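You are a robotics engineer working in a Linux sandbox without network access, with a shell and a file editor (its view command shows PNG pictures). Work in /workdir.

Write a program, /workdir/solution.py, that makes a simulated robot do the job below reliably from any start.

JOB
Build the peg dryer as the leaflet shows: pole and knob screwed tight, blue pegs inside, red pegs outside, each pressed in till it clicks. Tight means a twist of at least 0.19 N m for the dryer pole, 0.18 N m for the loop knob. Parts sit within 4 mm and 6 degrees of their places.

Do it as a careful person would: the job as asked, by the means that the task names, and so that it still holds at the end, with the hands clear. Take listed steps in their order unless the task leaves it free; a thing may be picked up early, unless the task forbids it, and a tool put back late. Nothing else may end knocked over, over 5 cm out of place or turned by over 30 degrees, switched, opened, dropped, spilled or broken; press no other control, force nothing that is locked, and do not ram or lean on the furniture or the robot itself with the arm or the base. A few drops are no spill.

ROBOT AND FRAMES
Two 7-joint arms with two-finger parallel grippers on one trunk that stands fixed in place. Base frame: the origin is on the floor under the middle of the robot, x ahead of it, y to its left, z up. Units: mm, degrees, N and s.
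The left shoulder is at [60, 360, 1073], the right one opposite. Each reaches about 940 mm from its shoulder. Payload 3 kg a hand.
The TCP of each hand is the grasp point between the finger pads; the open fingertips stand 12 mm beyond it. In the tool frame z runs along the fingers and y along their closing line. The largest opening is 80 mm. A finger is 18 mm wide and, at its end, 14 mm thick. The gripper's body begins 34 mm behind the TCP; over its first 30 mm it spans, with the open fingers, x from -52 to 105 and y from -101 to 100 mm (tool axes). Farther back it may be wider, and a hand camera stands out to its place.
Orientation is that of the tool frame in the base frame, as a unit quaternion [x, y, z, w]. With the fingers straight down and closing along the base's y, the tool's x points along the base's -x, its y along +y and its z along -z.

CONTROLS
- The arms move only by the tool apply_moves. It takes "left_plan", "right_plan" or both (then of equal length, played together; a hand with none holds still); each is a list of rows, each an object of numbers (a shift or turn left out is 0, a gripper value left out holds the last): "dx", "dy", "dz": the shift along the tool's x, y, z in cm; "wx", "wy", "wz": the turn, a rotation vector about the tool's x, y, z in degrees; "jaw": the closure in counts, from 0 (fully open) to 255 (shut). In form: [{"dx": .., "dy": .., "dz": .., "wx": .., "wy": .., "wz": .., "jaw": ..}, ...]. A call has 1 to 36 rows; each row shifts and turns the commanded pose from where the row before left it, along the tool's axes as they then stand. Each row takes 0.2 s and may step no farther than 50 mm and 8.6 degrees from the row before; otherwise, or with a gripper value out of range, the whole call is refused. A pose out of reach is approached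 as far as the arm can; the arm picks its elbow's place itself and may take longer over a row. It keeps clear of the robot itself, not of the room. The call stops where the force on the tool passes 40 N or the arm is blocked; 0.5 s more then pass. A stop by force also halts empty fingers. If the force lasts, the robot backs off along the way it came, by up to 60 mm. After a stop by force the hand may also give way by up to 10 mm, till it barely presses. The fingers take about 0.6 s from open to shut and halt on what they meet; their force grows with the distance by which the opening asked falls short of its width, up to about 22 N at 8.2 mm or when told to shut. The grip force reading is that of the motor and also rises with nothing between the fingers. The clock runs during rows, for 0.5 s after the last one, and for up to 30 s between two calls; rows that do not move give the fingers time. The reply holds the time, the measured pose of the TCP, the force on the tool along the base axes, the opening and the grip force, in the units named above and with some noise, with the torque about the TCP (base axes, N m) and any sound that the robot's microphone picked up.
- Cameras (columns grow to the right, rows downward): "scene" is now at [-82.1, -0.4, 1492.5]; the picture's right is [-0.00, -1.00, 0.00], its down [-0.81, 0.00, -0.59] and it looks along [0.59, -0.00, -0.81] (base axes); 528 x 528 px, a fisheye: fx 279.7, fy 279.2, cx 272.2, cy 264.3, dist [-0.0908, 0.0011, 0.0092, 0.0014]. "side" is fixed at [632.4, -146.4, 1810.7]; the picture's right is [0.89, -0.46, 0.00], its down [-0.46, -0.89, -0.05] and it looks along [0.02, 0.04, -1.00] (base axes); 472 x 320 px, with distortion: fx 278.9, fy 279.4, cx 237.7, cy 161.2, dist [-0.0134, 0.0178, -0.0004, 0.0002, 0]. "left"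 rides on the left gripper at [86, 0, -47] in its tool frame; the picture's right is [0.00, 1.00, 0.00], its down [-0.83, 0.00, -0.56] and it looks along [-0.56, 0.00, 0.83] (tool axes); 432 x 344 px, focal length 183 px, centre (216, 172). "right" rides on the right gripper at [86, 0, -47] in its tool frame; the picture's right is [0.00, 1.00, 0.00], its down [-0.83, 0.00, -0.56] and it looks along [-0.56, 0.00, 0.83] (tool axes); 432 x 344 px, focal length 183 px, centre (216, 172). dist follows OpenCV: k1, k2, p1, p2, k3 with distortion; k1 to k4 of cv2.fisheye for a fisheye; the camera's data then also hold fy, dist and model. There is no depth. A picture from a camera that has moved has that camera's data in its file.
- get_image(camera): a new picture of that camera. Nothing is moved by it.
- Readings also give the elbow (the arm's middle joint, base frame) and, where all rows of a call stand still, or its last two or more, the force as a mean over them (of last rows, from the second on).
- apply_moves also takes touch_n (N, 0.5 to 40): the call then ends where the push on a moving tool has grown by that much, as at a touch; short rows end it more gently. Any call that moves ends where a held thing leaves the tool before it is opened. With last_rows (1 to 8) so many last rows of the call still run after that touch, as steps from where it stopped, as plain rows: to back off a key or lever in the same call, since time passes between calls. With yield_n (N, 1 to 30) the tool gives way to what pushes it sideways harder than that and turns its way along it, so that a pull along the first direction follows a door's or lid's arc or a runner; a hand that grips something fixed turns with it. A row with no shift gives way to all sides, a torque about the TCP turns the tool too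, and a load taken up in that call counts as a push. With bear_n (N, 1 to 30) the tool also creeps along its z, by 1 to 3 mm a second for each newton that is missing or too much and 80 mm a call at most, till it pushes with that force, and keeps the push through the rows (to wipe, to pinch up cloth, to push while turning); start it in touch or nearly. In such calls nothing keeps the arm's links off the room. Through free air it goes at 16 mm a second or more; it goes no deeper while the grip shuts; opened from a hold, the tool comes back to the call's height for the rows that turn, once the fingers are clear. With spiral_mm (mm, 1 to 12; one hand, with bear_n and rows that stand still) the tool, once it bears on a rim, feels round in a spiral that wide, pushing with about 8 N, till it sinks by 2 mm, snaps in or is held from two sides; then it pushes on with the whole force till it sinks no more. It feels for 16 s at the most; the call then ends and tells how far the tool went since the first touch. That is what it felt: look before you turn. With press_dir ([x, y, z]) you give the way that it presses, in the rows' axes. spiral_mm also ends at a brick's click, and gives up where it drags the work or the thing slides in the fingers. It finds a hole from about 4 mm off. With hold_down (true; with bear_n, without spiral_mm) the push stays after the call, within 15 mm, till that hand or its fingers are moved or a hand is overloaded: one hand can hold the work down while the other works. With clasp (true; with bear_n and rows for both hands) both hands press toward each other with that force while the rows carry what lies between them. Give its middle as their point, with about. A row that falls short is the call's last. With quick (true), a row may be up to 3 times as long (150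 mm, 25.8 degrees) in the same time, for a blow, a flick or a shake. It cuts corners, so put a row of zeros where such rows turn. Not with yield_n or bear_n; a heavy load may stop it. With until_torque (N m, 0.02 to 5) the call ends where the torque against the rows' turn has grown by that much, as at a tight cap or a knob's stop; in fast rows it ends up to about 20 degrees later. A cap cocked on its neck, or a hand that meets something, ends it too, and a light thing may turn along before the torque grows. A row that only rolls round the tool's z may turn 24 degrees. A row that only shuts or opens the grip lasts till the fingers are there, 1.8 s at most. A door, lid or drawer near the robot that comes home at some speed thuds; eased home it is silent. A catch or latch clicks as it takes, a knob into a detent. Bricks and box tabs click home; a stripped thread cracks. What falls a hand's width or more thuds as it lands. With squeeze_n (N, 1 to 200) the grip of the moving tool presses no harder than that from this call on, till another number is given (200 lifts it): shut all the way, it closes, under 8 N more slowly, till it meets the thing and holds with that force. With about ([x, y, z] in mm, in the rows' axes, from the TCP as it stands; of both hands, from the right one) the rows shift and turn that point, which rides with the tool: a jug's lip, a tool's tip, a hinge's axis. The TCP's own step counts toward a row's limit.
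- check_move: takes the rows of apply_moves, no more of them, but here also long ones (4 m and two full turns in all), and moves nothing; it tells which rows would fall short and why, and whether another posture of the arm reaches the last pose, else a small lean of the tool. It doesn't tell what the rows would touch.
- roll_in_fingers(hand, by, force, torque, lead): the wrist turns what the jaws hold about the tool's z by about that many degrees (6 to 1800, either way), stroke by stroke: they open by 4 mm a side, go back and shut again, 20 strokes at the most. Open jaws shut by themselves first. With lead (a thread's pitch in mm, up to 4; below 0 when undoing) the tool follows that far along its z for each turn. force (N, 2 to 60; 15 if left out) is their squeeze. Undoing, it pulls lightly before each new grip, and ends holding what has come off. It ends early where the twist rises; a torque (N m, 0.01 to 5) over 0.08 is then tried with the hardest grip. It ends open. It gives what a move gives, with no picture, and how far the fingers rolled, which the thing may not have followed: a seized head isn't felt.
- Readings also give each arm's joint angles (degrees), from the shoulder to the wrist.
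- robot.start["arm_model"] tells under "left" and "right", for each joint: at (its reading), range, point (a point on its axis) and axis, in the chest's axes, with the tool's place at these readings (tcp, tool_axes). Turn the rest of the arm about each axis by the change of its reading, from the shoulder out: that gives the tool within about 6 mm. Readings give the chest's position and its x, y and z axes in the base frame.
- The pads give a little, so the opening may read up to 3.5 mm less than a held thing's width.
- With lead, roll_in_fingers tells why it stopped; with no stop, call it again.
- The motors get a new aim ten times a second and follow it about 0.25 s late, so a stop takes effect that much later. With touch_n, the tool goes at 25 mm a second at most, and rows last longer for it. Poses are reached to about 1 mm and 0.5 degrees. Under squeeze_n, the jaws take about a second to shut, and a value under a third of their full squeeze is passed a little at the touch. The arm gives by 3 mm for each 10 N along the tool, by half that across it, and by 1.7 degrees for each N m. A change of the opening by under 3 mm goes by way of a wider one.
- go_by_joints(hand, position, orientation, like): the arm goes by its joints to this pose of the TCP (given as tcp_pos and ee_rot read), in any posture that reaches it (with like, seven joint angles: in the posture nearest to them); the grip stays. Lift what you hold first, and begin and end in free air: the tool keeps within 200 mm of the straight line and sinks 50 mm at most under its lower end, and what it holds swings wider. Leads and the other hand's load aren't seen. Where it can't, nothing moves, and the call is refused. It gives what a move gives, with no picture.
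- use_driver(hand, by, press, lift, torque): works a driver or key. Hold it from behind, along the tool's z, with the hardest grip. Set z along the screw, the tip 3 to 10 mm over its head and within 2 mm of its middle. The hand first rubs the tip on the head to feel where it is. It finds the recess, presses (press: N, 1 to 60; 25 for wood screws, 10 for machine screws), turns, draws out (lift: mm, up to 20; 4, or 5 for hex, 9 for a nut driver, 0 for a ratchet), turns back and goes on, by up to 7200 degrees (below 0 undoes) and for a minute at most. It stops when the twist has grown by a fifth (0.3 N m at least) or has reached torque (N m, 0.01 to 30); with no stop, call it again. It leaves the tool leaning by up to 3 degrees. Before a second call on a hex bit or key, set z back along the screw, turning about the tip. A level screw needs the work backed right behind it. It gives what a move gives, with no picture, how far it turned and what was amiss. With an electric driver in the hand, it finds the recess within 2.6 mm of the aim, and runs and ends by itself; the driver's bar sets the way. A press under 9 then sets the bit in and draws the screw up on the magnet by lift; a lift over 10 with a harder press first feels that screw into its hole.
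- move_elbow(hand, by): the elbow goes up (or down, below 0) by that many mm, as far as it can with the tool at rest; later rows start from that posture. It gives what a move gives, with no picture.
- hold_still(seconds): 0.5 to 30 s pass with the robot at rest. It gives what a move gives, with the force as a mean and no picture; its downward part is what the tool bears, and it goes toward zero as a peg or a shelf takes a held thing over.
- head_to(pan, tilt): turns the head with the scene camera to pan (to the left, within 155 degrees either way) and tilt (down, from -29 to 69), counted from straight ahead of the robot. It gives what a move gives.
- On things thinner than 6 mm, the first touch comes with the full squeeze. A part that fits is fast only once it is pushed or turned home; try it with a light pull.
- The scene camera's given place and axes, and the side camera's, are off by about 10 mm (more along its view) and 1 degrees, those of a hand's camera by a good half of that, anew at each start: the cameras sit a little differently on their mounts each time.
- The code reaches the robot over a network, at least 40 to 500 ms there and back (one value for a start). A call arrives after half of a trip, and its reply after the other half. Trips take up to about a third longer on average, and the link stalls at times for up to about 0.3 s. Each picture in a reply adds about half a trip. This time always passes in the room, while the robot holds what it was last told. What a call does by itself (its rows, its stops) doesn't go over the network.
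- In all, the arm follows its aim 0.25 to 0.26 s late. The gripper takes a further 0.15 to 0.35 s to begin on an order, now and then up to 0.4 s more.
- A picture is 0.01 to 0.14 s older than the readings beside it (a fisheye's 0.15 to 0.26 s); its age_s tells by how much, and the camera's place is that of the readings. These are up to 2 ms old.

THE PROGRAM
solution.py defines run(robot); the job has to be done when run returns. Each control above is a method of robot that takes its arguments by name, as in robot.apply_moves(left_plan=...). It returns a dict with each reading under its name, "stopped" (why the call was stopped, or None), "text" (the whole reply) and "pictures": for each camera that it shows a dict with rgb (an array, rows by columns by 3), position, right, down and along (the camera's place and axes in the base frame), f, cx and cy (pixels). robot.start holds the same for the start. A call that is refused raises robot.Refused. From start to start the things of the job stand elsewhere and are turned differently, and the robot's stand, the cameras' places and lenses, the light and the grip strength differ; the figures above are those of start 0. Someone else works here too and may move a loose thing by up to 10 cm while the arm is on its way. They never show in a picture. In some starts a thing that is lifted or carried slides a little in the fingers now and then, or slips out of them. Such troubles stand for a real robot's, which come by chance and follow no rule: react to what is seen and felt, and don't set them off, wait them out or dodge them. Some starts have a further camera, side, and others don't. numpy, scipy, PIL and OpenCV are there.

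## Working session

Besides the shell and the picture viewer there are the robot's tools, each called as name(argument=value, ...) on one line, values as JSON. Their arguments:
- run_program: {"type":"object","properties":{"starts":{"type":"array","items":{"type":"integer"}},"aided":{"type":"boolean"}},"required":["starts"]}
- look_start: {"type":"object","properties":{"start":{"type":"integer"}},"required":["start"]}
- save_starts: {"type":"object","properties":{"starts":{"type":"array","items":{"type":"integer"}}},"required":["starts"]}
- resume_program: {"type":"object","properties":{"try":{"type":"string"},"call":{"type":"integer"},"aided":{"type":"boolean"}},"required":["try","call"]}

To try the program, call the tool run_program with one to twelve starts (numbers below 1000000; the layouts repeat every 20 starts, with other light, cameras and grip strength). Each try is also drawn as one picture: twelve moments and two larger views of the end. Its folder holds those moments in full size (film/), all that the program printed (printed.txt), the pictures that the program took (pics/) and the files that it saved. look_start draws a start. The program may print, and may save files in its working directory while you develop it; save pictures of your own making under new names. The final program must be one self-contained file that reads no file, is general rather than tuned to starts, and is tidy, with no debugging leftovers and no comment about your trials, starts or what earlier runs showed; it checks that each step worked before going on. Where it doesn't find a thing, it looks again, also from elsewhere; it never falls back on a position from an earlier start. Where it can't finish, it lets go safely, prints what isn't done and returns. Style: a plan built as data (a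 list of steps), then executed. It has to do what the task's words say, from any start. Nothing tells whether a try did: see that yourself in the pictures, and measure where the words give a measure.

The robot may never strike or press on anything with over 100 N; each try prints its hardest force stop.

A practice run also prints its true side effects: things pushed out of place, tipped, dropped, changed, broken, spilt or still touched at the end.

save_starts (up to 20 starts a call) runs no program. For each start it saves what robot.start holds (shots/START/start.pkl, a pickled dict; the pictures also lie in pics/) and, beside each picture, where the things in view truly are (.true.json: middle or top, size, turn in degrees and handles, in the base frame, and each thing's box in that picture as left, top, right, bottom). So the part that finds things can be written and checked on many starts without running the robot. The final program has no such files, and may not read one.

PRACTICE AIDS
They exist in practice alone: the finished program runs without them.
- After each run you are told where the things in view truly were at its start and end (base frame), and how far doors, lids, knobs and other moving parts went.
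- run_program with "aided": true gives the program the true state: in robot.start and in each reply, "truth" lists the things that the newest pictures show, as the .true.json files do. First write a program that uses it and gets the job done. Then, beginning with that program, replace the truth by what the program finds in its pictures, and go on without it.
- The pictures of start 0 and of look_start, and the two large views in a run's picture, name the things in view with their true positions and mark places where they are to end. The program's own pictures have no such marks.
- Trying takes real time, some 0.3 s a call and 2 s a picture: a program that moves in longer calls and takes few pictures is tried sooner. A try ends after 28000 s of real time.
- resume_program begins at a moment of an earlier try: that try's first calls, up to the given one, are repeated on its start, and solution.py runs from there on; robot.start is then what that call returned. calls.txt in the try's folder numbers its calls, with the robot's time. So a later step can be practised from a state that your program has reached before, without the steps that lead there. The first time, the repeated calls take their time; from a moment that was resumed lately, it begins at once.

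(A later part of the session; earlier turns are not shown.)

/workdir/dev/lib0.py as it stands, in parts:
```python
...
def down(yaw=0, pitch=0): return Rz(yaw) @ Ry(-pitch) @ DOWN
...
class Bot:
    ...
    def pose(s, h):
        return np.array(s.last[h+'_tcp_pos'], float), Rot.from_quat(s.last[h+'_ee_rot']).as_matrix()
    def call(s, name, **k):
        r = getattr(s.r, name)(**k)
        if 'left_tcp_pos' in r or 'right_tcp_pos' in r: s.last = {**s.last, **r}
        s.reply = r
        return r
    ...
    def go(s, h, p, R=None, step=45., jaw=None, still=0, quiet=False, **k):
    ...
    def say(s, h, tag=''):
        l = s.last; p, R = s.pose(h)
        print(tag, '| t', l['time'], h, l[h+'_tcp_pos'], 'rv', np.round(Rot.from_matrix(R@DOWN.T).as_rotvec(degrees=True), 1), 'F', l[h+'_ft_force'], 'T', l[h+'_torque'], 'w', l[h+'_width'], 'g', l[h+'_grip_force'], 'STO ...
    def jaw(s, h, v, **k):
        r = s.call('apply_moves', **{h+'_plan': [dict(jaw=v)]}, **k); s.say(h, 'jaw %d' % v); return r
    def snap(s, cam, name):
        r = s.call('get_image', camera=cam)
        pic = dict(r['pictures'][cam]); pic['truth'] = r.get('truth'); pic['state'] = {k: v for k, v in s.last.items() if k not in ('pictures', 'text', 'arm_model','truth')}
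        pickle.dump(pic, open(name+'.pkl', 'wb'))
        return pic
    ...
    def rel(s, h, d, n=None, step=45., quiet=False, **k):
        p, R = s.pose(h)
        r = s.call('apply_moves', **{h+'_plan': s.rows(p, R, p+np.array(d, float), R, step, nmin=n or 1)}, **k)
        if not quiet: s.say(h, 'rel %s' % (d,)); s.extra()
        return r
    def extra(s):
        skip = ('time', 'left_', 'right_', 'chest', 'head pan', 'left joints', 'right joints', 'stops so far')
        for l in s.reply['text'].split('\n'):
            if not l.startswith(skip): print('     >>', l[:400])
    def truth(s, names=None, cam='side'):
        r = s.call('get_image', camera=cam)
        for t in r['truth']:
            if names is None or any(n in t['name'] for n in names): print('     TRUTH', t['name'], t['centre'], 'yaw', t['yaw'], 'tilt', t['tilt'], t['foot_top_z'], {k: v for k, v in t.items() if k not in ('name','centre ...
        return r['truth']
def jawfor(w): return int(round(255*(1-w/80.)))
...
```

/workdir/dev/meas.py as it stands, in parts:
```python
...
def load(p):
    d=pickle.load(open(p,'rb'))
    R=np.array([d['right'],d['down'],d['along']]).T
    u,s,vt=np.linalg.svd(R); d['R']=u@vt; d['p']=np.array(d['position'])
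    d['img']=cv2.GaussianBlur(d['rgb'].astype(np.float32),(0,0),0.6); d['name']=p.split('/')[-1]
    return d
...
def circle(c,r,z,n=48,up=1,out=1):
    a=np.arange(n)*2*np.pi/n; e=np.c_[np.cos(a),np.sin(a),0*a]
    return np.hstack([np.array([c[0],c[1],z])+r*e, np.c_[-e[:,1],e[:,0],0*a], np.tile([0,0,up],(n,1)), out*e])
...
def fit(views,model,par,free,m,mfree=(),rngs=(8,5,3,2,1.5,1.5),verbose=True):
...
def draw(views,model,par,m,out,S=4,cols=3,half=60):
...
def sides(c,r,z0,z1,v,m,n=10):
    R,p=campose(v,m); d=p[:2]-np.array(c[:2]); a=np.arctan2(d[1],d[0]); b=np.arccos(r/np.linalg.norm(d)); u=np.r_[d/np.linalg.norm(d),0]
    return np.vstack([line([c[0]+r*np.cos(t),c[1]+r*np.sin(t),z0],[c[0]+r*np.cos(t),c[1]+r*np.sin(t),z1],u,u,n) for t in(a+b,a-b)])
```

```bash
cd /workdir; cat dev/meas.py; cat dev/view.py; cat dev/m2.py | head -120
```

```text
"""offline measuring tool: parametric edge models"""
import numpy as np, cv2, pickle
from scipy.spatial.transform import Rotation as Rot
from scipy.optimize import least_squares
def load(p):
    d=pickle.load(open(p,'rb'))
    R=np.array([d['right'],d['down'],d['along']]).T
    u,s,vt=np.linalg.svd(R); d['R']=u@vt; d['p']=np.array(d['position'])
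    d['img']=cv2.GaussianBlur(d['rgb'].astype(np.float32),(0,0),0.6); d['name']=p.split('/')[-1]
    return d
def campose(v,m):
    return v['R']@Rot.from_rotvec(m[3:6],degrees=True).as_matrix(), v['p']+v['R']@m[:3]
def proj(v,m,P):
    R,p=campose(v,m); Q=(P-p)@R
    f=182.9+(m[6] if len(m)>6 else 0); c=np.array([215.5,171.5])+(m[7:9] if len(m)>7 else 0)
    return Q[:,:2]/Q[:,2:]*f+c
def back(v,m,uv,axis,val):
    R,p=campose(v,m); d=R@np.array([(uv[0]-215.5)/182.9,(uv[1]-171.5)/182.9,1]); return p+d*(val-p[axis])/d[axis]
def circle(c,r,z,n=48,up=1,out=1):
    a=np.arange(n)*2*np.pi/n; e=np.c_[np.cos(a),np.sin(a),0*a]
    return np.hstack([np.array([c[0],c[1],z])+r*e, np.c_[-e[:,1],e[:,0],0*a], np.tile([0,0,up],(n,1)), out*e])
def line(a,b,n1,n2,n=12):
    a,b=np.array(a,float),np.array(b,float); t=((np.arange(n)+.5)/n*.8+.1)[:,None]
    return np.hstack([a+(b-a)*t,np.tile(np.r_[(b-a)/np.linalg.norm(b-a),n1,n2],(n,1))])
def rect(x0,x1,y0,y1,z,up=1,out=1,n=12):
    U=[0,0,up]
    return np.vstack([line([x0,y0,z],[x1,y0,z],U,[0,-out,0],n),line([x0,y1,z],[x1,y1,z],U,[0,out,0],n),line([x0,y0,z],[x0,y1,z],U,[-out,0,0],n),line([x1,y0,z],[x1,y1,z],U,[out,0,0],n)])
def posts(x0,x1,y0,y1,z0,z1,n=6):
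    return np.vstack([line([x,y,z0],[x,y,z1],[sx,0,0],[0,sy,0],n) for x,sx in((x0,-1),(x1,1)) for y,sy in((y0,-1),(y1,1))])
def place(E,p,yaw):
    R=Rot.from_euler('z',yaw,degrees=True).as_matrix(); F=(E.reshape(-1,4,3)@R.T); F[:,0]+=p; return F.reshape(-1,12)
def measure(v,m,E,rng):
    R,p=campose(v,m); P=E[:,:3]; ray=p-P; ray/=np.linalg.norm(ray,axis=1)[:,None]
    vis=np.maximum((ray*E[:,6:9]).sum(1),(ray*E[:,9:12]).sum(1))>0.05
    uv=proj(v,m,P); t=proj(v,m,P+E[:,3:6]*.1)-uv; t/=np.linalg.norm(t,axis=1)[:,None]; n=np.c_[-t[:,1],t[:,0]]
    s=np.arange(-rng-1,rng+1.01,.25); X=(uv[:,None]+s[None,:,None]*n[:,None]).astype(np.float32)
    pr=cv2.remap(v['img'],X[...,0],X[...,1],cv2.INTER_CUBIC)
    g=np.linalg.norm(pr[:,4:]-pr[:,:-4],axis=2); s=s[2:-2]
    k=np.argmax(g*np.exp(-.5*(s/rng/1.2)**2),1); i=np.arange(len(k))
    for _ in range(3):
        k=np.clip(k,1,len(s)-2); k=k+np.argmax(np.c_[g[i,k-1],g[i,k],g[i,k+1]],1)-1
    ok=vis&(k>0)&(k<len(s)-1)&(uv>3).all(1)&(uv<[428,340]).all(1); k=np.clip(k,1,len(s)-2)
    a,b,c=g[i,k-1],g[i,k],g[i,k+1]; d=s[k]+.25*.5*(a-c)/np.minimum(a-2*b+c,-1e-6)
    ok&=b>4
    return np.where(ok)[0],(uv+d[:,None]*n)[ok],n[ok],np.minimum(1,b[ok]/20)
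def fit(views,model,par,free,m,mfree=(),rngs=(8,5,3,2,1.5,1.5),verbose=True):
    par=dict(par); m=np.array(m,float); mfree=list(mfree)
    for rng in rngs:
        M=[measure(v,m,model(par,v,m),rng) for v in views]
        def res(x):
            q={**par,**dict(zip(free,x))}; mm=m.copy(); mm[mfree]=x[len(free):]
            return np.concatenate([w*((proj(v,mm,model(q,v,mm)[i,:3])-u)*n).sum(1) for v,(i,u,n,w) in zip(views,M)])
        r=least_squares(res,np.r_[[par[k] for k in free],m[mfree]],loss='cauchy',f_scale=rng/5,max_nfev=15)
        par.update(zip(free,r.x)); m[mfree]=r.x[len(free):]
    if verbose: print({k:round(float(par[k]),2) for k in free},np.round(m,2),'mad',round(np.median(np.abs(r.fun)),3),len(r.fun))
    return par,m
def draw(views,model,par,m,out,S=4,cols=3,half=60):
    ims=[]
    for v in views:
        E=model(par,v,m); R,p=campose(v,m); ray=p-E[:,:3]
        vis=np.maximum((ray*E[:,6:9]).sum(1),(ray*E[:,9:12]).sum(1))>0
        uv=proj(v,m,E[vis,:3]); c=np.round((uv.max(0)+uv.min(0))/2).astype(int)
        im=cv2.getRectSubPix(v['rgb'],(2*half+1,2*half+1),(float(c[0]),float(c[1]))); im=cv2.resize(im,None,fx=S,fy=S,interpolation=cv2.INTER_CUBIC)
        for q in (uv-c+half+.5)*S-.5: cv2.circle(im,(int(round(q[0])),int(round(q[1]))),1,(255,0,255),-1)
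        ims.append(im[::-1,::-1])
    while len(ims)%cols: ims.append(ims[0]*0)
    cv2.imwrite(out,np.vstack([np.hstack(ims[i:i+cols]) for i in range(0,len(ims),cols)])[...,::-1])
def sides(c,r,z0,z1,v,m,n=10):
    R,p=campose(v,m); d=p[:2]-np.array(c[:2]); a=np.arctan2(d[1],d[0]); b=np.arccos(r/np.linalg.norm(d)); u=np.r_[d/np.linalg.norm(d),0]
    return np.vstack([line([c[0]+r*np.cos(t),c[1]+r*np.sin(t),z0],[c[0]+r*np.cos(t),c[1]+r*np.sin(t),z1],u,u,n) for t in(a+b,a-b)])
import sys,pickle,cv2,numpy as np
def load(p):
    if p.endswith('.pkl'): return pickle.load(open(p,'rb'))['rgb']
    return cv2.imread(p)[...,::-1]
# usage: view.py out scale cols files...
out,scale,cols=sys.argv[1],float(sys.argv[2]),int(sys.argv[3])
ims=[]
for f in sys.argv[4:]:
    im=load(f)[::-1,::-1]
    im=cv2.resize(im,None,fx=scale,fy=scale,interpolation=cv2.INTER_CUBIC)
    im=np.ascontiguousarray(im); cv2.putText(im,f.split('/')[-1],(5,15),0,0.5,(255,255,0),1)
    ims.append(im)
while len(ims)%cols: ims.append(np.zeros_like(ims[0]))
g=np.vstack([np.hstack(ims[i:i+cols]) for i in range(0,len(ims),cols)])
cv2.imwrite(out,g[...,::-1])
import sys; sys.path.insert(0,'dev')
from meas import *
D='runs/007_start6/'
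m=np.load('dev/mL6.npy')
L=lambda *n:[load(D+k+'.pkl') for k in n]
def hub(q,v,m):
    a=28; s=5.4; d=18
    E=[rect(-a,a,-a,a,0,n=24),circle((0,0),6.5,0,24,out=-1)]
    for x,y in((d,0),(-d,0),(0,d),(0,-d)): E.append(rect(x-s,x+s,y-s,y+s,0,out=-1,n=5))
    return place(np.vstack(E),[q['x'],q['y'],q['z']],q['yaw'])
def disc(q,v,m):
    c=(q['dx'],q['dy'])
    return np.vstack([circle(c,q['R'],q['dz']),circle(c,q['r'],q['dz'],24,out=-1),circle(c,q['R'],q['dz']-q['h'],up=-1)])
q=dict(x=630.2,y=146,z=770.2,yaw=.6,dx=630,dy=241,dz=757.5,R=27,r=6.5,h=9)
V=L('hub0','hub1','hub2','hub4','disc0','disc1','disc2','knob0','arm2')
q,m=fit(V,lambda q,v,m:np.vstack([hub(q,v,m),disc(q,v,m)]),q,list(q),m,range(6),rngs=(3,2,1.5,1.5))
q2,m2=fit(V,lambda q,v,m:np.vstack([hub(q,v,m),disc(q,v,m)]),q,list(q),m,range(9),rngs=(1.5,1.5))
np.save('dev/mL6.npy',m)
def arm(q,v,m):
    w=q['w'];l=q['l']
    E=[rect(-w,w,-l,l,0,n=24),rect(-w,w,-l,l,-q['h'],up=-1,n=12),posts(-w,w,-l,l,-q['h'],0),circle((0,q['h1']),q['r'],0,24,out=-1),circle((0,q['h2']),q['r'],0,24,out=-1)]
    if v['name'] in('arm0.pkl','arm2.pkl'):
        t=q['t'];E+=[rect(-t,t,q['ty']-t,q['ty']+t,-q['th'],up=-1,n=6),posts(-t,t,q['ty']-t,q['ty']+t,-q['th'],-q['th']+7)]
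    return place(np.vstack(E),[q['x'],q['y'],q['z']],q['yaw'])
V=L('arm0','arm1','arm2','arm3','arm4','disc0')
q=dict(x=717,y=261,z=780.5,yaw=.3,w=11,l=61,h=14,h1=-2,h2=-47,r=7,t=5,ty=54,th=29)
q,m=fit(V,arm,q,list(q),m,rngs=(4,3,2,1.5,1.5))
draw(V,arm,q,m,'pics/a.png',half=105,S=3)
def knob(q,v,m):
    c=(q['x'],q['y'])
    return np.vstack([circle(c,q['R'],q['z1'],32),circle(c,q['R'],q['z0'],32,up=-1),sides(c,q['R'],q['z0'],q['z1'],v,m)])
V=L('knob0','knob1','knob2','knob3','arm2','disc0')
q=dict(x=630,y=331,z0=748.5,z1=768,R=15)
q,m=fit(V,knob,q,list(q),m,rngs=(4,3,2,1.5,1.5))
draw(V,knob,q,m,'pics/b.png',half=45,S=6)
def foot(q,v,m):
    c=(q['x'],q['y'])
    return np.vstack([circle(c,q['R'],q['z1'],96),circle(c,q['R'],q['z0'],96,up=-1),circle(c,14,q['z1']+8,24),sides(c,q['rs'],q['z1']+8,q['z1']+22,v,m)])
V=L('lfoot0','lfoot1','hub2')
q=dict(x=760,y=-19,z0=748.5,z1=762,R=76,rs=5)
q,m=fit(V,foot,q,list(q),m,rngs=(4,3,2,1.5,1.5))
draw(V,foot,q,m,'pics/c.png',half=105,S=3)
```

View /workdir/start0/pics/000_scene.png

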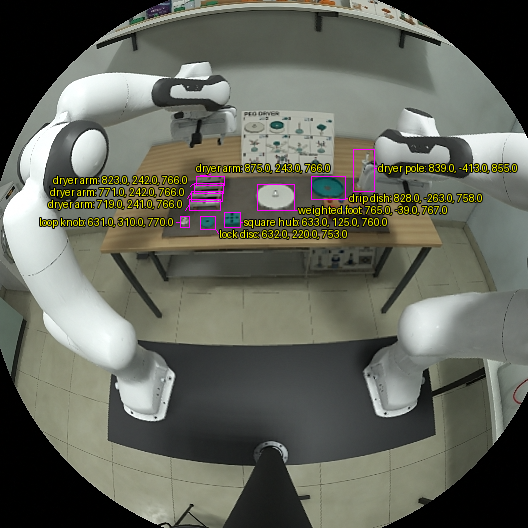

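```bash
cd /workdir; ls runs/007_start6 runs/008_start6 runs/009_start6 runs/00[2-6]* pics; python3 dev/view.py pics/a.png 1.3 3 runs/007_start6/{peg0,peg1,peg2,peg3,arm0,knob0}.pkl runs/008_start6/{pole0,pole2,polegrip0}.pkl
```

```text
pics:
a.png
b.png
c.png
sides.png

runs/002_start1:
pics

runs/003_start0:
arms.pkl
calls.txt
disc.pkl
dish.pkl
film
film.png
foot.pkl
hub.pkl
knob.pkl
leaf0.pkl
leaf1.pkl
leaf2.pkl
leaf3.pkl
leaf4.pkl
pegs.pkl
pics
pole.pkl
printed.txt
solution.py

runs/004_start1:
arm1.pkl
arm2.pkl
calls.txt
film
film.png
foot1.pkl
hub1.pkl
knob1.pkl
leaf1.pkl
leaf2.pkl
leaf3.pkl
leaf4.pkl
leaf5.pkl
leaf6.pkl
pics
pole1.pkl
pole2.pkl
printed.txt
solution.py

runs/005_start4:
boss.pkl
calls.txt
closed.pkl
film
film.png
pics
printed.txt
solution.py
stud.pkl

runs/006_start6:
film
film.png
pics
printed.txt
solution.py

runs/007_start6:
arm0.pkl
arm1.pkl
arm2.pkl
arm3.pkl
arm4.pkl
calls.txt
disc0.pkl
disc1.pkl
disc2.pkl
dish0.pkl
dish1.pkl
film
film.png
grip0.pkl
grip1.pkl
grip2.pkl
hub0.pkl
hub1.pkl
hub2.pkl
hub3.pkl
hub4.pkl
hub5.pkl
knob0.pkl
knob1.pkl
knob2.pkl
knob3.pkl
lclosed.pkl
lfoot0.pkl
lfoot1.pkl
peg0.pkl
peg1.pkl
peg2.pkl
peg3.pkl
peg4.pkl
peg5.pkl
pegside.pkl
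pics
pole0.pkl
pole1.pkl
pole2.pkl
pole3.pkl
printed.txt
rclosed.pkl
rfoot0.pkl
rfoot1.pkl
solution.py

runs/008_start6:
calls.txt
dish0.pkl
dish1.pkl
dish2.pkl
dishgrip0.pkl
dishgrip1.pkl
dishgrip2.pkl
dishgrip3.pkl
dishon.pkl
film
film.png
footB.pkl
pics
pole0.pkl
pole1.pkl
pole2.pkl
pole3.pkl
polegrip0.pkl
polegrip1.pkl
polegrip2.pkl
printed.txt
rfoot0.pkl
rfoot1.pkl
solution.py

runs/009_start6:
calls.txt
film
film.png
pics
poleover.pkl
poleside.pkl
poleside2.pkl
poleside3.pkl
poleside4.pkl
printed.txt
solution.py
```

View /workdir/pics/a.png

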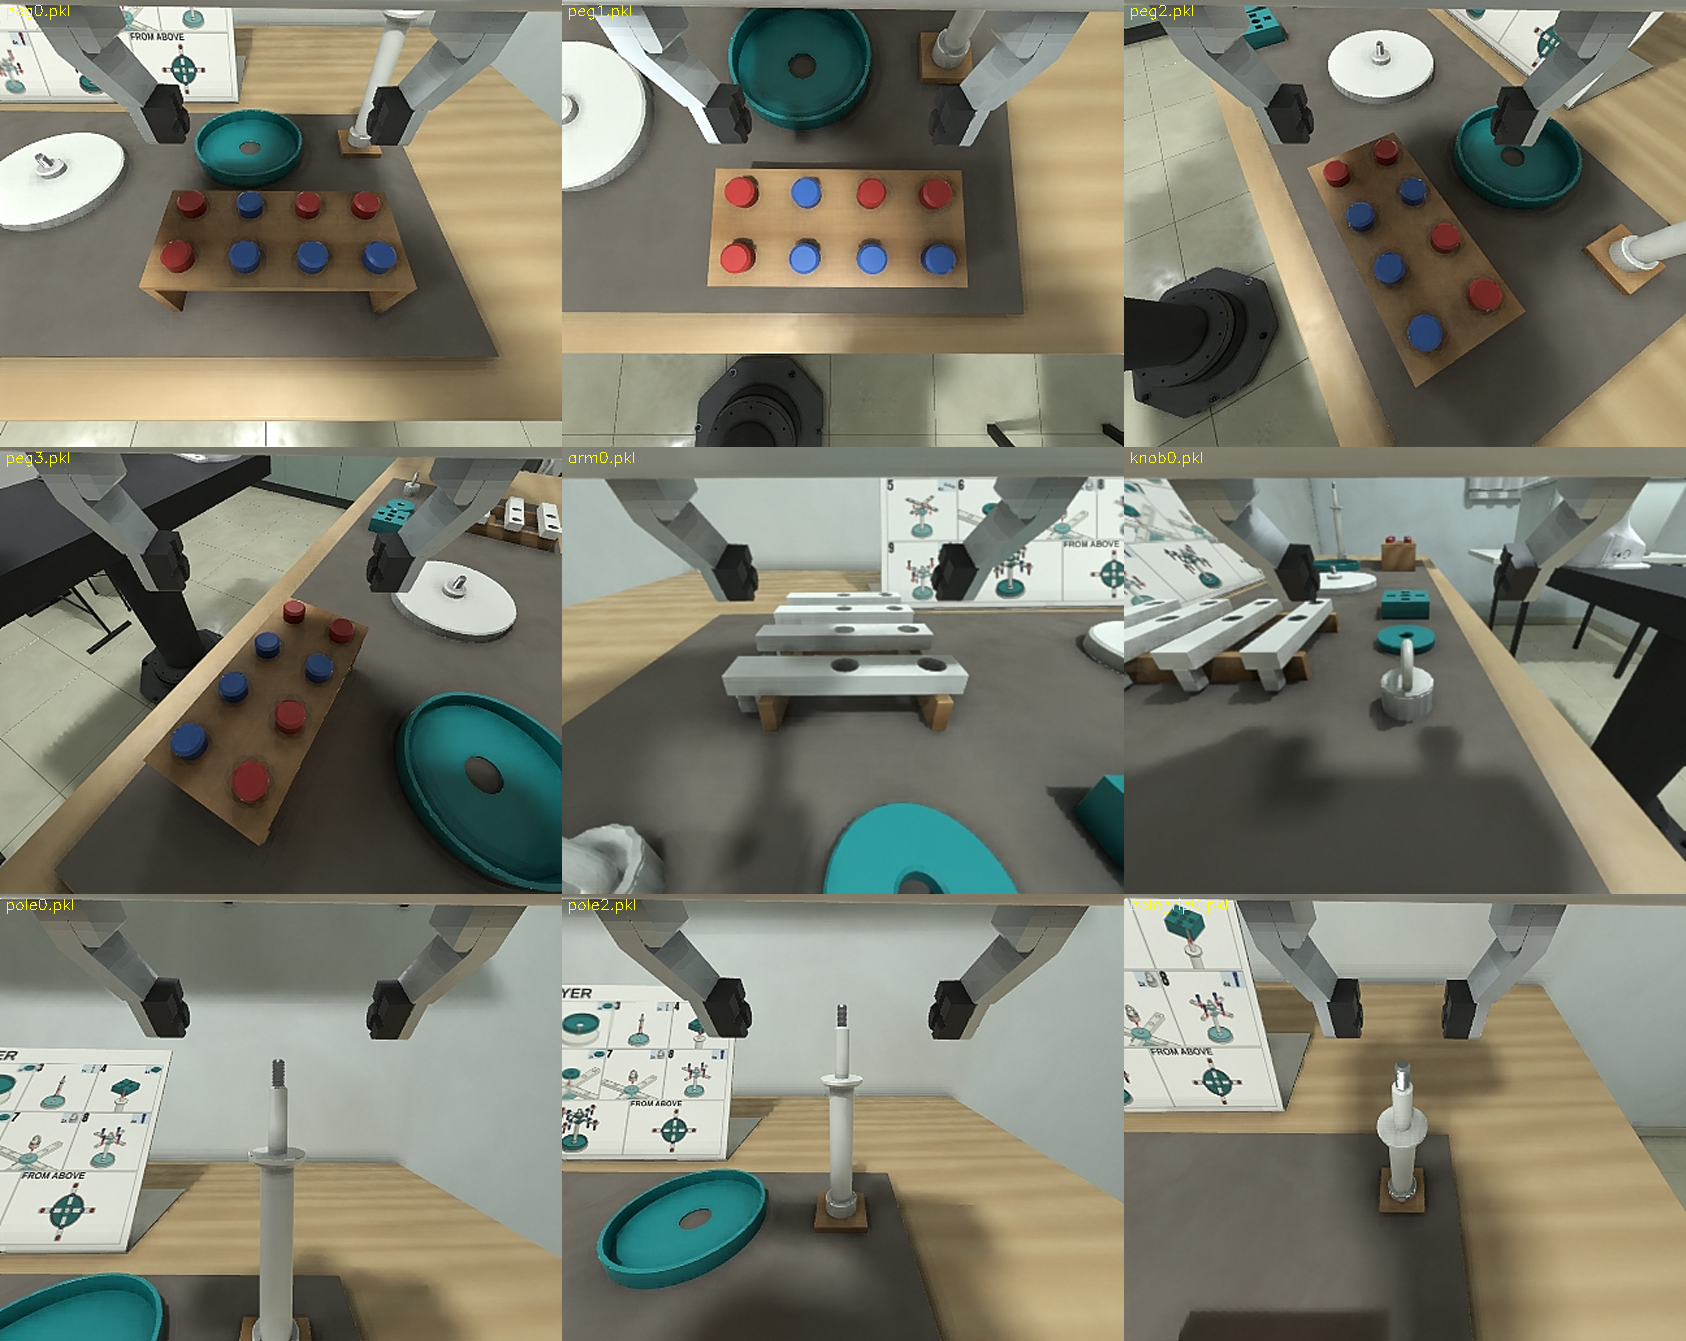

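```bash
cd /workdir; python3 dev/view.py pics/a.png 1.5 3 runs/004_start1/leaf{1,2,3,4,5,6}.pkl; cat runs/010_start6/printed.txt | cut -c1-260 | tail -60
```

```text
jaw 255 | t 138.5 right [665.5, -30.0, 938.3] rv [   0.3    0.2 -144.7] F [1.8, -1.7, 0.0] T [-0.06, -0.02, 0.02] w 11.5 g 23.7 
turn | t 142.5 right [665.5, -29.8, 937.0] rv [  0.1   0.  -65.3] F [-1.4, -2.8, 1.5] T [-0.04, 0.06, 0.0] w 11.5 g 23.6 
     TRUTH weighted foot [666.0, -30.0, 767.0] yaw -90.0 tilt 0 [749.0, 785.0] {}
     TRUTH dryer pole [666.0, -30.0, 871.0] yaw 5.0 tilt 0 [772.0, 969.0] {}
jaw 185 | t 144.3 right [665.5, -29.8, 937.1] rv [  0.1   0.  -65.3] F [-0.3, -0.4, -0.5] T [0.01, 0.0, 0.03] w 21.7 g 0.0 
back | t 147.9 right [665.4, -30.0, 936.8] rv [  -0.2    0.2 -144.6] F [0.8, 1.6, 0.1] T [0.01, 0.03, 0.0] w 21.7 g 0.1 
jaw 255 | t 148.9 right [665.2, -29.9, 936.5] rv [  -0.2    0.2 -144.8] F [0.4, -1.0, -0.7] T [-0.05, 0.02, 0.01] w 11.5 g 23.8 
turn | t 152.0 right [666.3, -29.7, 935.4] rv [ 0.  -0.1 -6.7] F [0.5, -1.6, -0.8] T [-0.01, -0.07, 0.06] w 11.5 g 24.4 STOP
     >> stopped in row 13 (right hand): the torque grew by the amount asked; the commanded pose is now the measured one
     TRUTH weighted foot [665.0, -30.0, 767.0] yaw -90.0 tilt 0 [749.0, 785.0] {}
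     TRUTH dryer pole [665.0, -30.0, 870.0] yaw 143.0 tilt 0 [771.0, 968.0] {}
tight | t 153.7 right [666.3, -29.9, 935.4] rv [  0.1  -0.1 -10.7] F [0.7, -0.6, -0.1] T [-0.03, -0.01, 0.13] w 11.5 g 23.9 
tight | t 155.1 right [666.3, -30.1, 935.4] rv [  0.1  -0.1 -14.9] F [2.4, 0.6, 0.3] T [-0.02, -0.03, 0.11] w 11.5 g 23.9 
tight | t 156.5 right [666.2, -30.0, 935.4] rv [  0.   -0.1 -18.9] F [-0.4, -0.1, -0.2] T [-0.03, 0.0, 0.06] w 11.5 g 23.5 
     TRUTH weighted foot [665.0, -30.0, 767.0] yaw -90.0 tilt 0 [749.0, 785.0] {}
     TRUTH dryer pole [665.0, -30.0, 870.0] yaw 141.0 tilt 0 [771.0, 968.0] {}
tight | t 158.1 right [666.4, -30.1, 935.4] rv [  0.   -0.1 -23. ] F [0.3, 0.0, -0.2] T [0.06, 0.01, 0.05] w 11.5 g 24.1 
tight | t 159.6 right [666.6, -30.1, 935.4] rv [  0.   -0.1 -26.8] F [0.0, -2.3, -0.3] T [0.0, 0.02, 0.12] w 11.4 g 23.8 
tight | t 161.0 right [666.4, -30.0, 935.4] rv [ -0.1  -0.1 -31. ] F [-0.4, -3.4, 0.8] T [-0.03, 0.07, 0.14] w 11.4 g 24.5 
     TRUTH weighted foot [665.0, -30.0, 767.0] yaw -90.0 tilt 0 [749.0, 785.0] {}
     TRUTH dryer pole [665.0, -30.0, 870.0] yaw 141.0 tilt 0 [771.0, 968.0] {}
tight | t 162.6 right [666.0, -30.0, 935.4] rv [  0.1  -0.1 -34.9] F [0.4, -0.8, 0.1] T [0.02, 0.0, 0.09] w 11.5 g 23.8 
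tight | t 164.1 right [665.9, -30.0, 935.4] rv [  0.   -0.1 -38.9] F [-0.3, 0.6, 0.0] T [-0.02, -0.01, 0.06] w 11.5 g 24.1 
tight | t 165.5 right [666.1, -30.2, 935.4] rv [  0.   -0.1 -42.7] F [1.0, -0.9, -0.3] T [-0.03, -0.02, 0.04] w 11.5 g 24.0 
     TRUTH weighted foot [665.0, -30.0, 767.0] yaw -90.0 tilt 0 [749.0, 785.0] {}
     TRUTH dryer pole [665.0, -30.0, 870.0] yaw 141.0 tilt 0 [771.0, 968.0] {}
tight | t 167.1 right [665.9, -30.0, 935.4] rv [  0.   -0.1 -46.7] F [-0.9, 0.4, 0.2] T [-0.01, 0.01, 0.05] w 11.5 g 24.4 
tight | t 168.6 right [666.0, -30.2, 935.4] rv [  0.   -0.1 -50.6] F [0.3, -0.2, 0.1] T [0.02, -0.01, 0.06] w 11.4 g 24.2 
tight | t 170.0 right [665.9, -30.2, 935.5] rv [  0.   -0.1 -54.8] F [0.1, -0.2, -1.2] T [-0.03, 0.04, 0.11] w 11.4 g 24.1 
     TRUTH weighted foot [665.0, -30.0, 767.0] yaw -90.0 tilt 0 [749.0, 785.0] {}
     TRUTH dryer pole [665.0, -30.0, 870.0] yaw 141.0 tilt 0 [771.0, 968.0] {}
tight | t 171.6 right [666.1, -30.2, 935.5] rv [ -0.1  -0.2 -58.6] F [-0.9, -2.0, 0.4] T [-0.01, -0.02, 0.12] w 11.5 g 23.6 
tight | t 173.1 right [665.8, -30.1, 935.5] rv [  0.    0.1 -62.8] F [0.1, -0.6, -0.8] T [0.0, 0.03, 0.08] w 11.5 g 23.4 
time: 173.1
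left_tcp_pos: [548.7, 350.1, 1049.7]
left_ee_rot: [0.0, 1.0, 0.0, 0.0]
left_ft_force: [0.1, -0.3, -0.8]
left_mean force: [0.02, -0.1, 0.37]
left_torque: [-0.02, -0.02, -0.01]
left_width: 80.0
left_grip_force: 0.0
left_joint angles: [7.2, -8.7, -5.9, 131.7, -1.1, 56.9, 2.0]
left_elbow: [93.7, 362.2, 1394.9]
right_tcp_pos: [665.8, -30.1, 935.5]
right_ee_rot: [0.521, 0.854, 0.0, -0.001]
right_ft_force: [0.1, -0.6, -0.8]
right_mean force: [-0.42, -0.83, -0.17]
right_torque: [0.0, 0.03, 0.08]
right_width: 11.5
right_grip_force: 23.4
right_joint angles: [36.3, 32.9, -9.2, 92.4, 6.3, 55.2, 87.7]
right_elbow: [260.0, -231.2, 1296.4]
right joints allow a turn about the tool's z of: [50.0, -320.0]
chest position: [0.1, 0.1, 1073.1]
chest axes: [[1.0, 0.0, 0.0], [0.0, 1.0, 0.0], [0.0, 0.0, 1.0]]
head pan, tilt: [0.0, 40.0]
jaw 159 | t 174.3 right [665.8, -30.1, 935.5] rv [  0.1   0.2 -62.8] F [-0.2, -0.8, 0.6] T [0.02, 0.0, -0.01] w 29.4 g 0.0 
rel [0, 0, 60] | t 175.3 right [665.4, -29.6, 995.0] rv [  0.    0.1 -62.8] F [0.4, -0.1, -1.0] T [-0.01, 0.01, 0.01] w 29.4 g 0.1 
     TRUTH weighted foot [665.0, -30.0, 767.0] yaw -90.0 tilt 0 [749.0, 785.0] {}
     TRUTH dryer pole [665.0, -30.0, 870.0] yaw 141.0 tilt 0 [771.0, 968.0] {}
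```

View /workdir/pics/a.png

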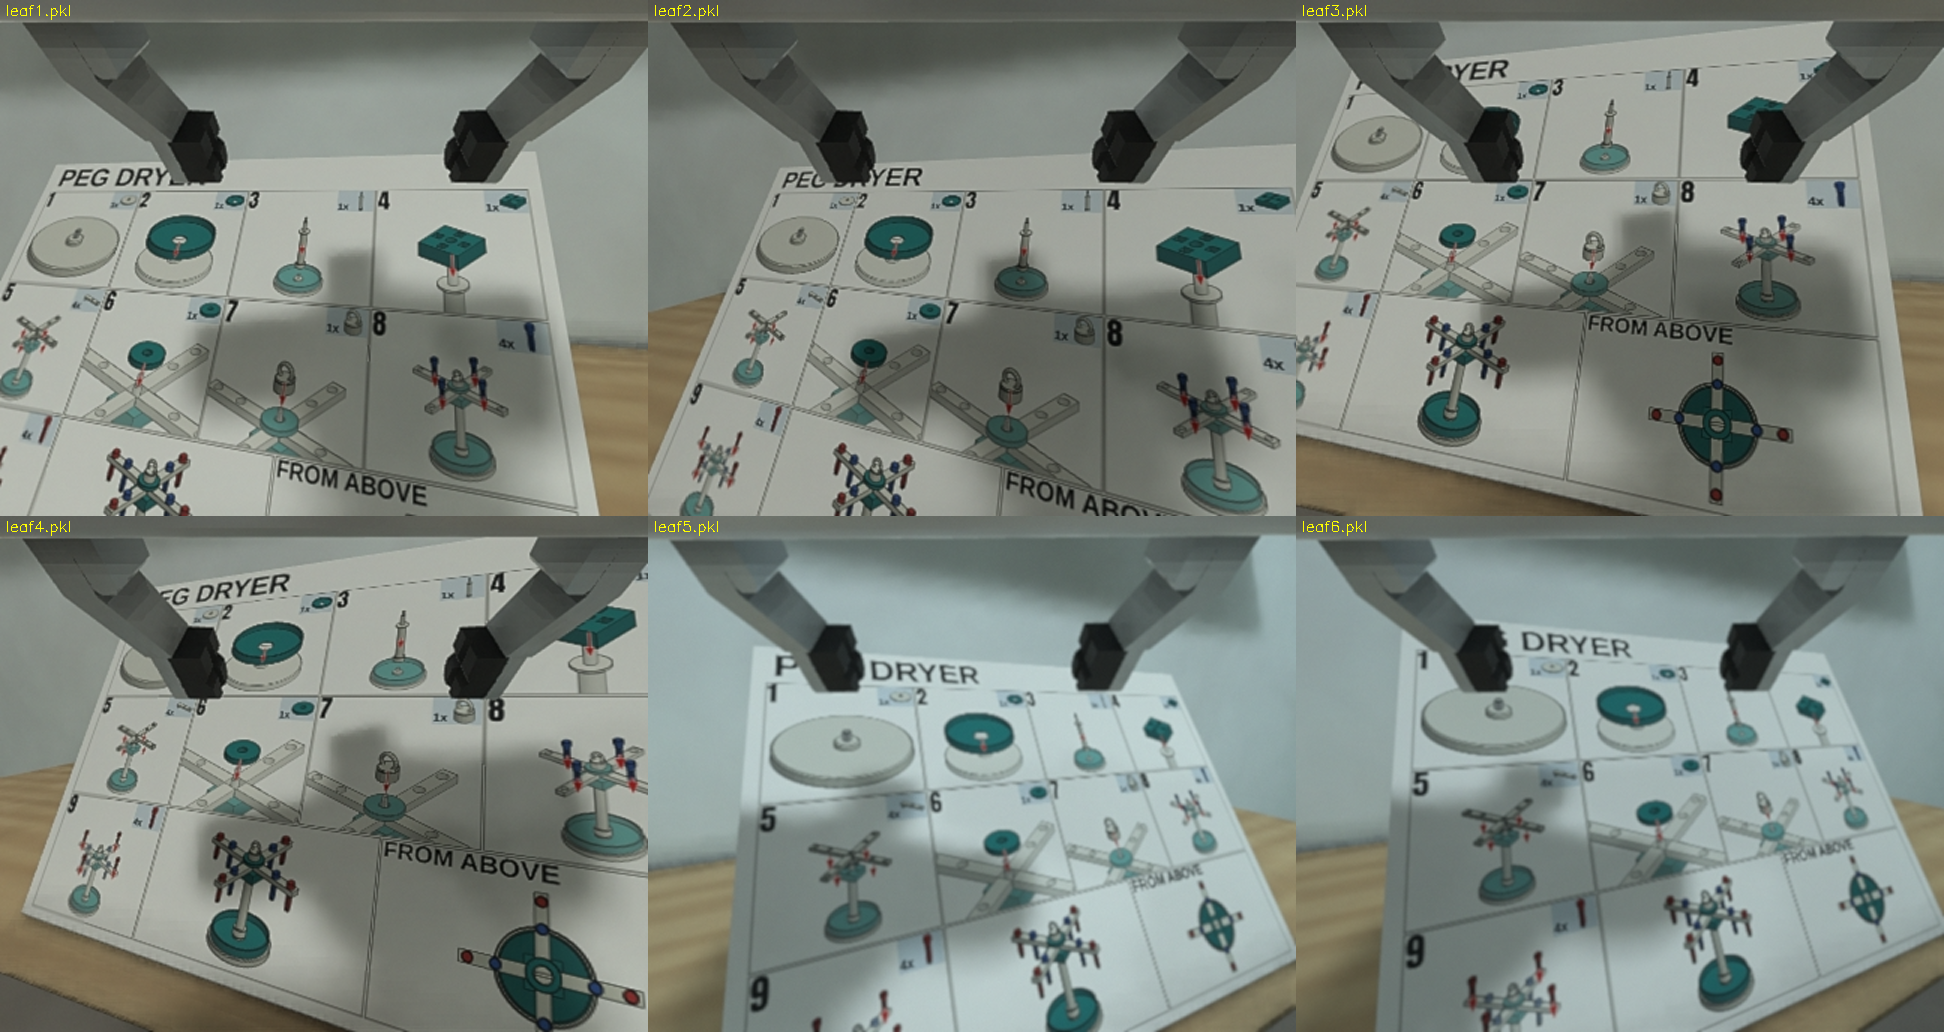

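```bash
cd /workdir; cat > dev/m3.py <<'E'
import sys; sys.path.insert(0,'dev')
from meas import *
D='runs/008_start6/'
L=lambda *n:[load(D+k+'.pkl') for k in n]
m=np.zeros(6)
def dish(q,v,m):
    c=(q['dx'],q['dy'])
    return np.vstack([circle(c,q['R'],q['dz'],96),circle(c,q['R'],749,96,up=-1),circle(c,q['r'],q['fz'],24,out=-1)])
def foot(q,v,m):
    c=(q['fx'],q['fy'])
    return np.vstack([circle(c,q['FR'],q['z1'],96),circle(c,q['FR'],749.5,96,up=-1)])
import pickle
for t in load(D+'dish0.pkl')['truth']: print(t['name'],t['centre'],t['size'],t.get('foot_top_z'))
q=dict(dx=820,dy=-245,dz=767,R=70,r=15,fz=752)
V=L('dish0','dish1','dish2','pole2','pole3','rfoot0')
for t in V[0]['truth']:
    if 'dish' in t['name']: q['dx'],q['dy']=t['centre'][:2]
q,m=fit(V,dish,q,['dx','dy'],m,range(6),rngs=(10,8,5,3))
q,m=fit(V,dish,q,list(q),m,range(6),rngs=(3,2,1.5,1.5))
draw(V,dish,q,m,'pics/a.png',half=105,S=3)
np.save('dev/mR6.npy',m)
def pole(q,v,m):
    c=(q['x'],q['y'])
    return np.vstack([sides(c,q['rs'],790,880,v,m,20),sides(c,q['rp'],905,935,v,m),sides(c,q['rt'],942,952,v,m),circle(c,q['rf'],q['zf'],32),circle(c,q['rf'],q['zf']-q['tf'],32,up=-1),circle(c,q['rp'],q['zp'],12),circle(c,q['rt'],q['zt'],12)])
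V=L('pole0','pole1','pole2','pole3','polegrip0')
q=dict(x=830,y=-394.5,rs=11,rp=6,rt=4,rf=18,zf=898,tf=3,zp=939,zt=954)
q,m=fit(V,pole,q,['x','y'],m,rngs=(5,3))
q,m=fit(V,pole,q,list(q),m,rngs=(3,2,1.5,1.5))
draw(V,pole,q,m,'pics/b.png',half=105,S=3)
E
python3 dev/m3.py
```

```text
weighted foot [760.0, -20.0, 767.0] [152.0, 152.0, 36.0] [749.0, 785.0]
drip dish [820.0, -245.0, 758.0] [140.0, 140.0, 18.0] [749.0, 767.0]
square hub [630.0, 145.0, 760.0] [56.0, 56.0, 22.0] [749.0, 771.0]
lock disc [630.0, 240.0, 753.0] [54.0, 54.0, 9.0] [749.0, 758.0]
dryer arm [717.0, 260.0, 766.0] [122.0, 22.0, 29.0] [752.0, 781.0]
dryer arm [769.0, 260.0, 766.0] [122.0, 22.0, 29.0] [752.0, 781.0]
dryer arm [821.0, 260.0, 766.0] [122.0, 22.0, 29.0] [752.0, 781.0]
dryer arm [873.0, 260.0, 766.0] [122.0, 22.0, 29.0] [752.0, 781.0]
dryer pole [830.0, -395.0, 855.0] [36.0, 36.0, 197.0] [757.0, 954.0]
loop knob [630.0, 330.0, 770.0] [32.0, 30.0, 43.0] [749.0, 791.0]
fork peg [622.0, -352.0, 790.0] [20.0, 20.0, 66.0] [757.0, 823.0]
fork peg [667.0, -352.0, 790.0] [20.0, 20.0, 66.0] [757.0, 823.0]
fork peg [622.0, -262.0, 790.0] [20.0, 20.0, 66.0] [757.0, 823.0]
fork peg [667.0, -217.0, 790.0] [20.0, 20.0, 66.0] [757.0, 823.0]
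fork peg [622.0, -307.0, 790.0] [20.0, 20.0, 66.0] [757.0, 823.0]
fork peg [667.0, -307.0, 790.0] [20.0, 20.0, 66.0] [757.0, 823.0]
{'dx': 819.73, 'dy': -246.49} [  6.75  -2.6  -16.9   -0.6   -2.41   0.25] mad 0.441 603
{'dx': 819.72, 'dy': -246.28, 'dz': 766.78, 'R': 68.35, 'r': 15.12, 'fz': 751.47} [  4.09  -1.92 -12.63  -0.37  -1.74   0.21] mad 0.204 590
{'x': 829.91, 'y': -394.44} [  4.09  -1.92 -12.63  -0.37  -1.74   0.21] mad 0.864 693
{'x': 830.83, 'y': -394.7, 'rs': 11.63, 'rp': 6.08, 'rt': 3.63, 'rf': 18.77, 'zf': 895.24, 'tf': -0.11, 'zp': 938.89, 'zt': 954.37} [  4.09  -1.92 -12.63  -0.37  -1.74   0.21] mad 0.439 662
```

View /workdir/pics/b.png

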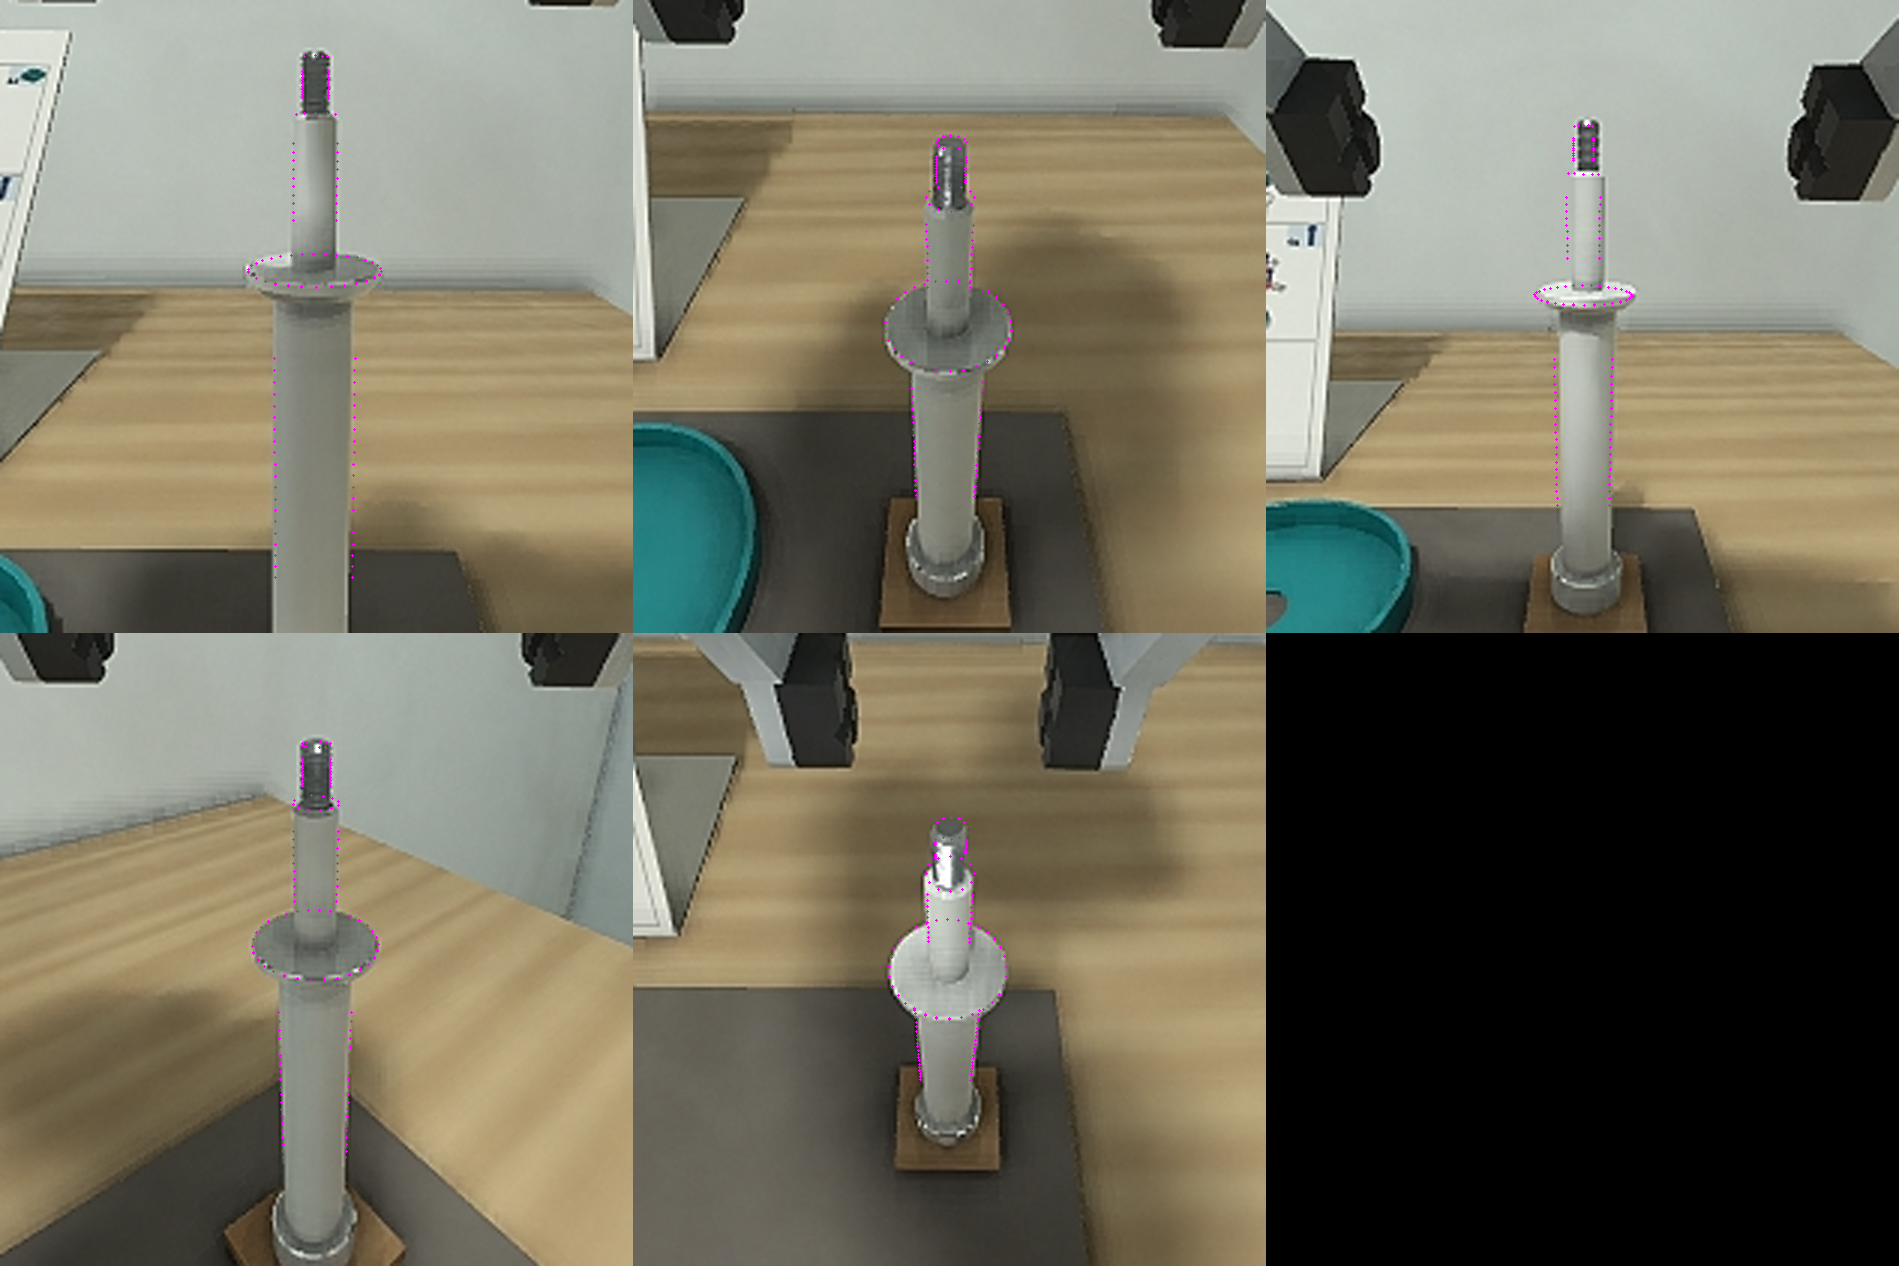

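```bash
cd /workdir; cat > dev/e8.py <<'E'
def tq(b,h,n=5):
    T=[]
    for i in range(n):
        r=b.call('hold_still',seconds=0.5); T.append(r[h+'_torque'])
    print('     mean torque',np.round(np.mean(T,0),3), r.get(h+'_mean force'))
def run(robot):
    b = Bot(robot); h = 'right'
    b.go(h, [665.5, -30, 990], down(60), jaw=jawfor(24))
    b.go(h, [665.5, -30, 936], down(60))
    b.truth(['pole','foot'])
    r=b.call('roll_in_fingers',hand=h,by=60,force=60,torque=0.25); b.say(h,'roll'); b.extra(); b.truth(['pole','foot'])
    b.jaw(h,0); b.rel(h,[0,0,80])
    c=np.array([665.5,-30,908.])
    for z,name in ((880,'shaft'),(909,'flange')):
        c[2]=z
        R=down(45,75)
        b.go(h,c-R[:,2]*90+[0,0,30],R,step=30)
        b.snap(h,'side_'+name)
        b.go(h,c-R[:,2]*60,R); b.go(h,c,R,step=20); b.snap(h,'at_'+name)
        b.jaw(h,255); tq(b,h,3)
        for i in range(1,9):
            p,Q=b.pose(h)
            w=Q.T@np.array([0,0,-3.])
            b.call('apply_moves',right_plan=[dict(wx=w[0],wy=w[1],wz=w[2])]); b.say(h,'turn'); b.extra(); tq(b,h,3)
            if i%2==0: b.truth(['pole','foot'])
        b.jaw(h,0); p,Q=b.pose(h); b.rel(h,-Q[:,2]*70); b.truth(['pole','foot'])
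E
cat dev/lib0.py dev/e8.py > solution.py; tail -3 runs/010_start6/calls.txt
```

```text
146 174.3 s apply_moves
147 175.3 s apply_moves
148 175.4 s get_image
```

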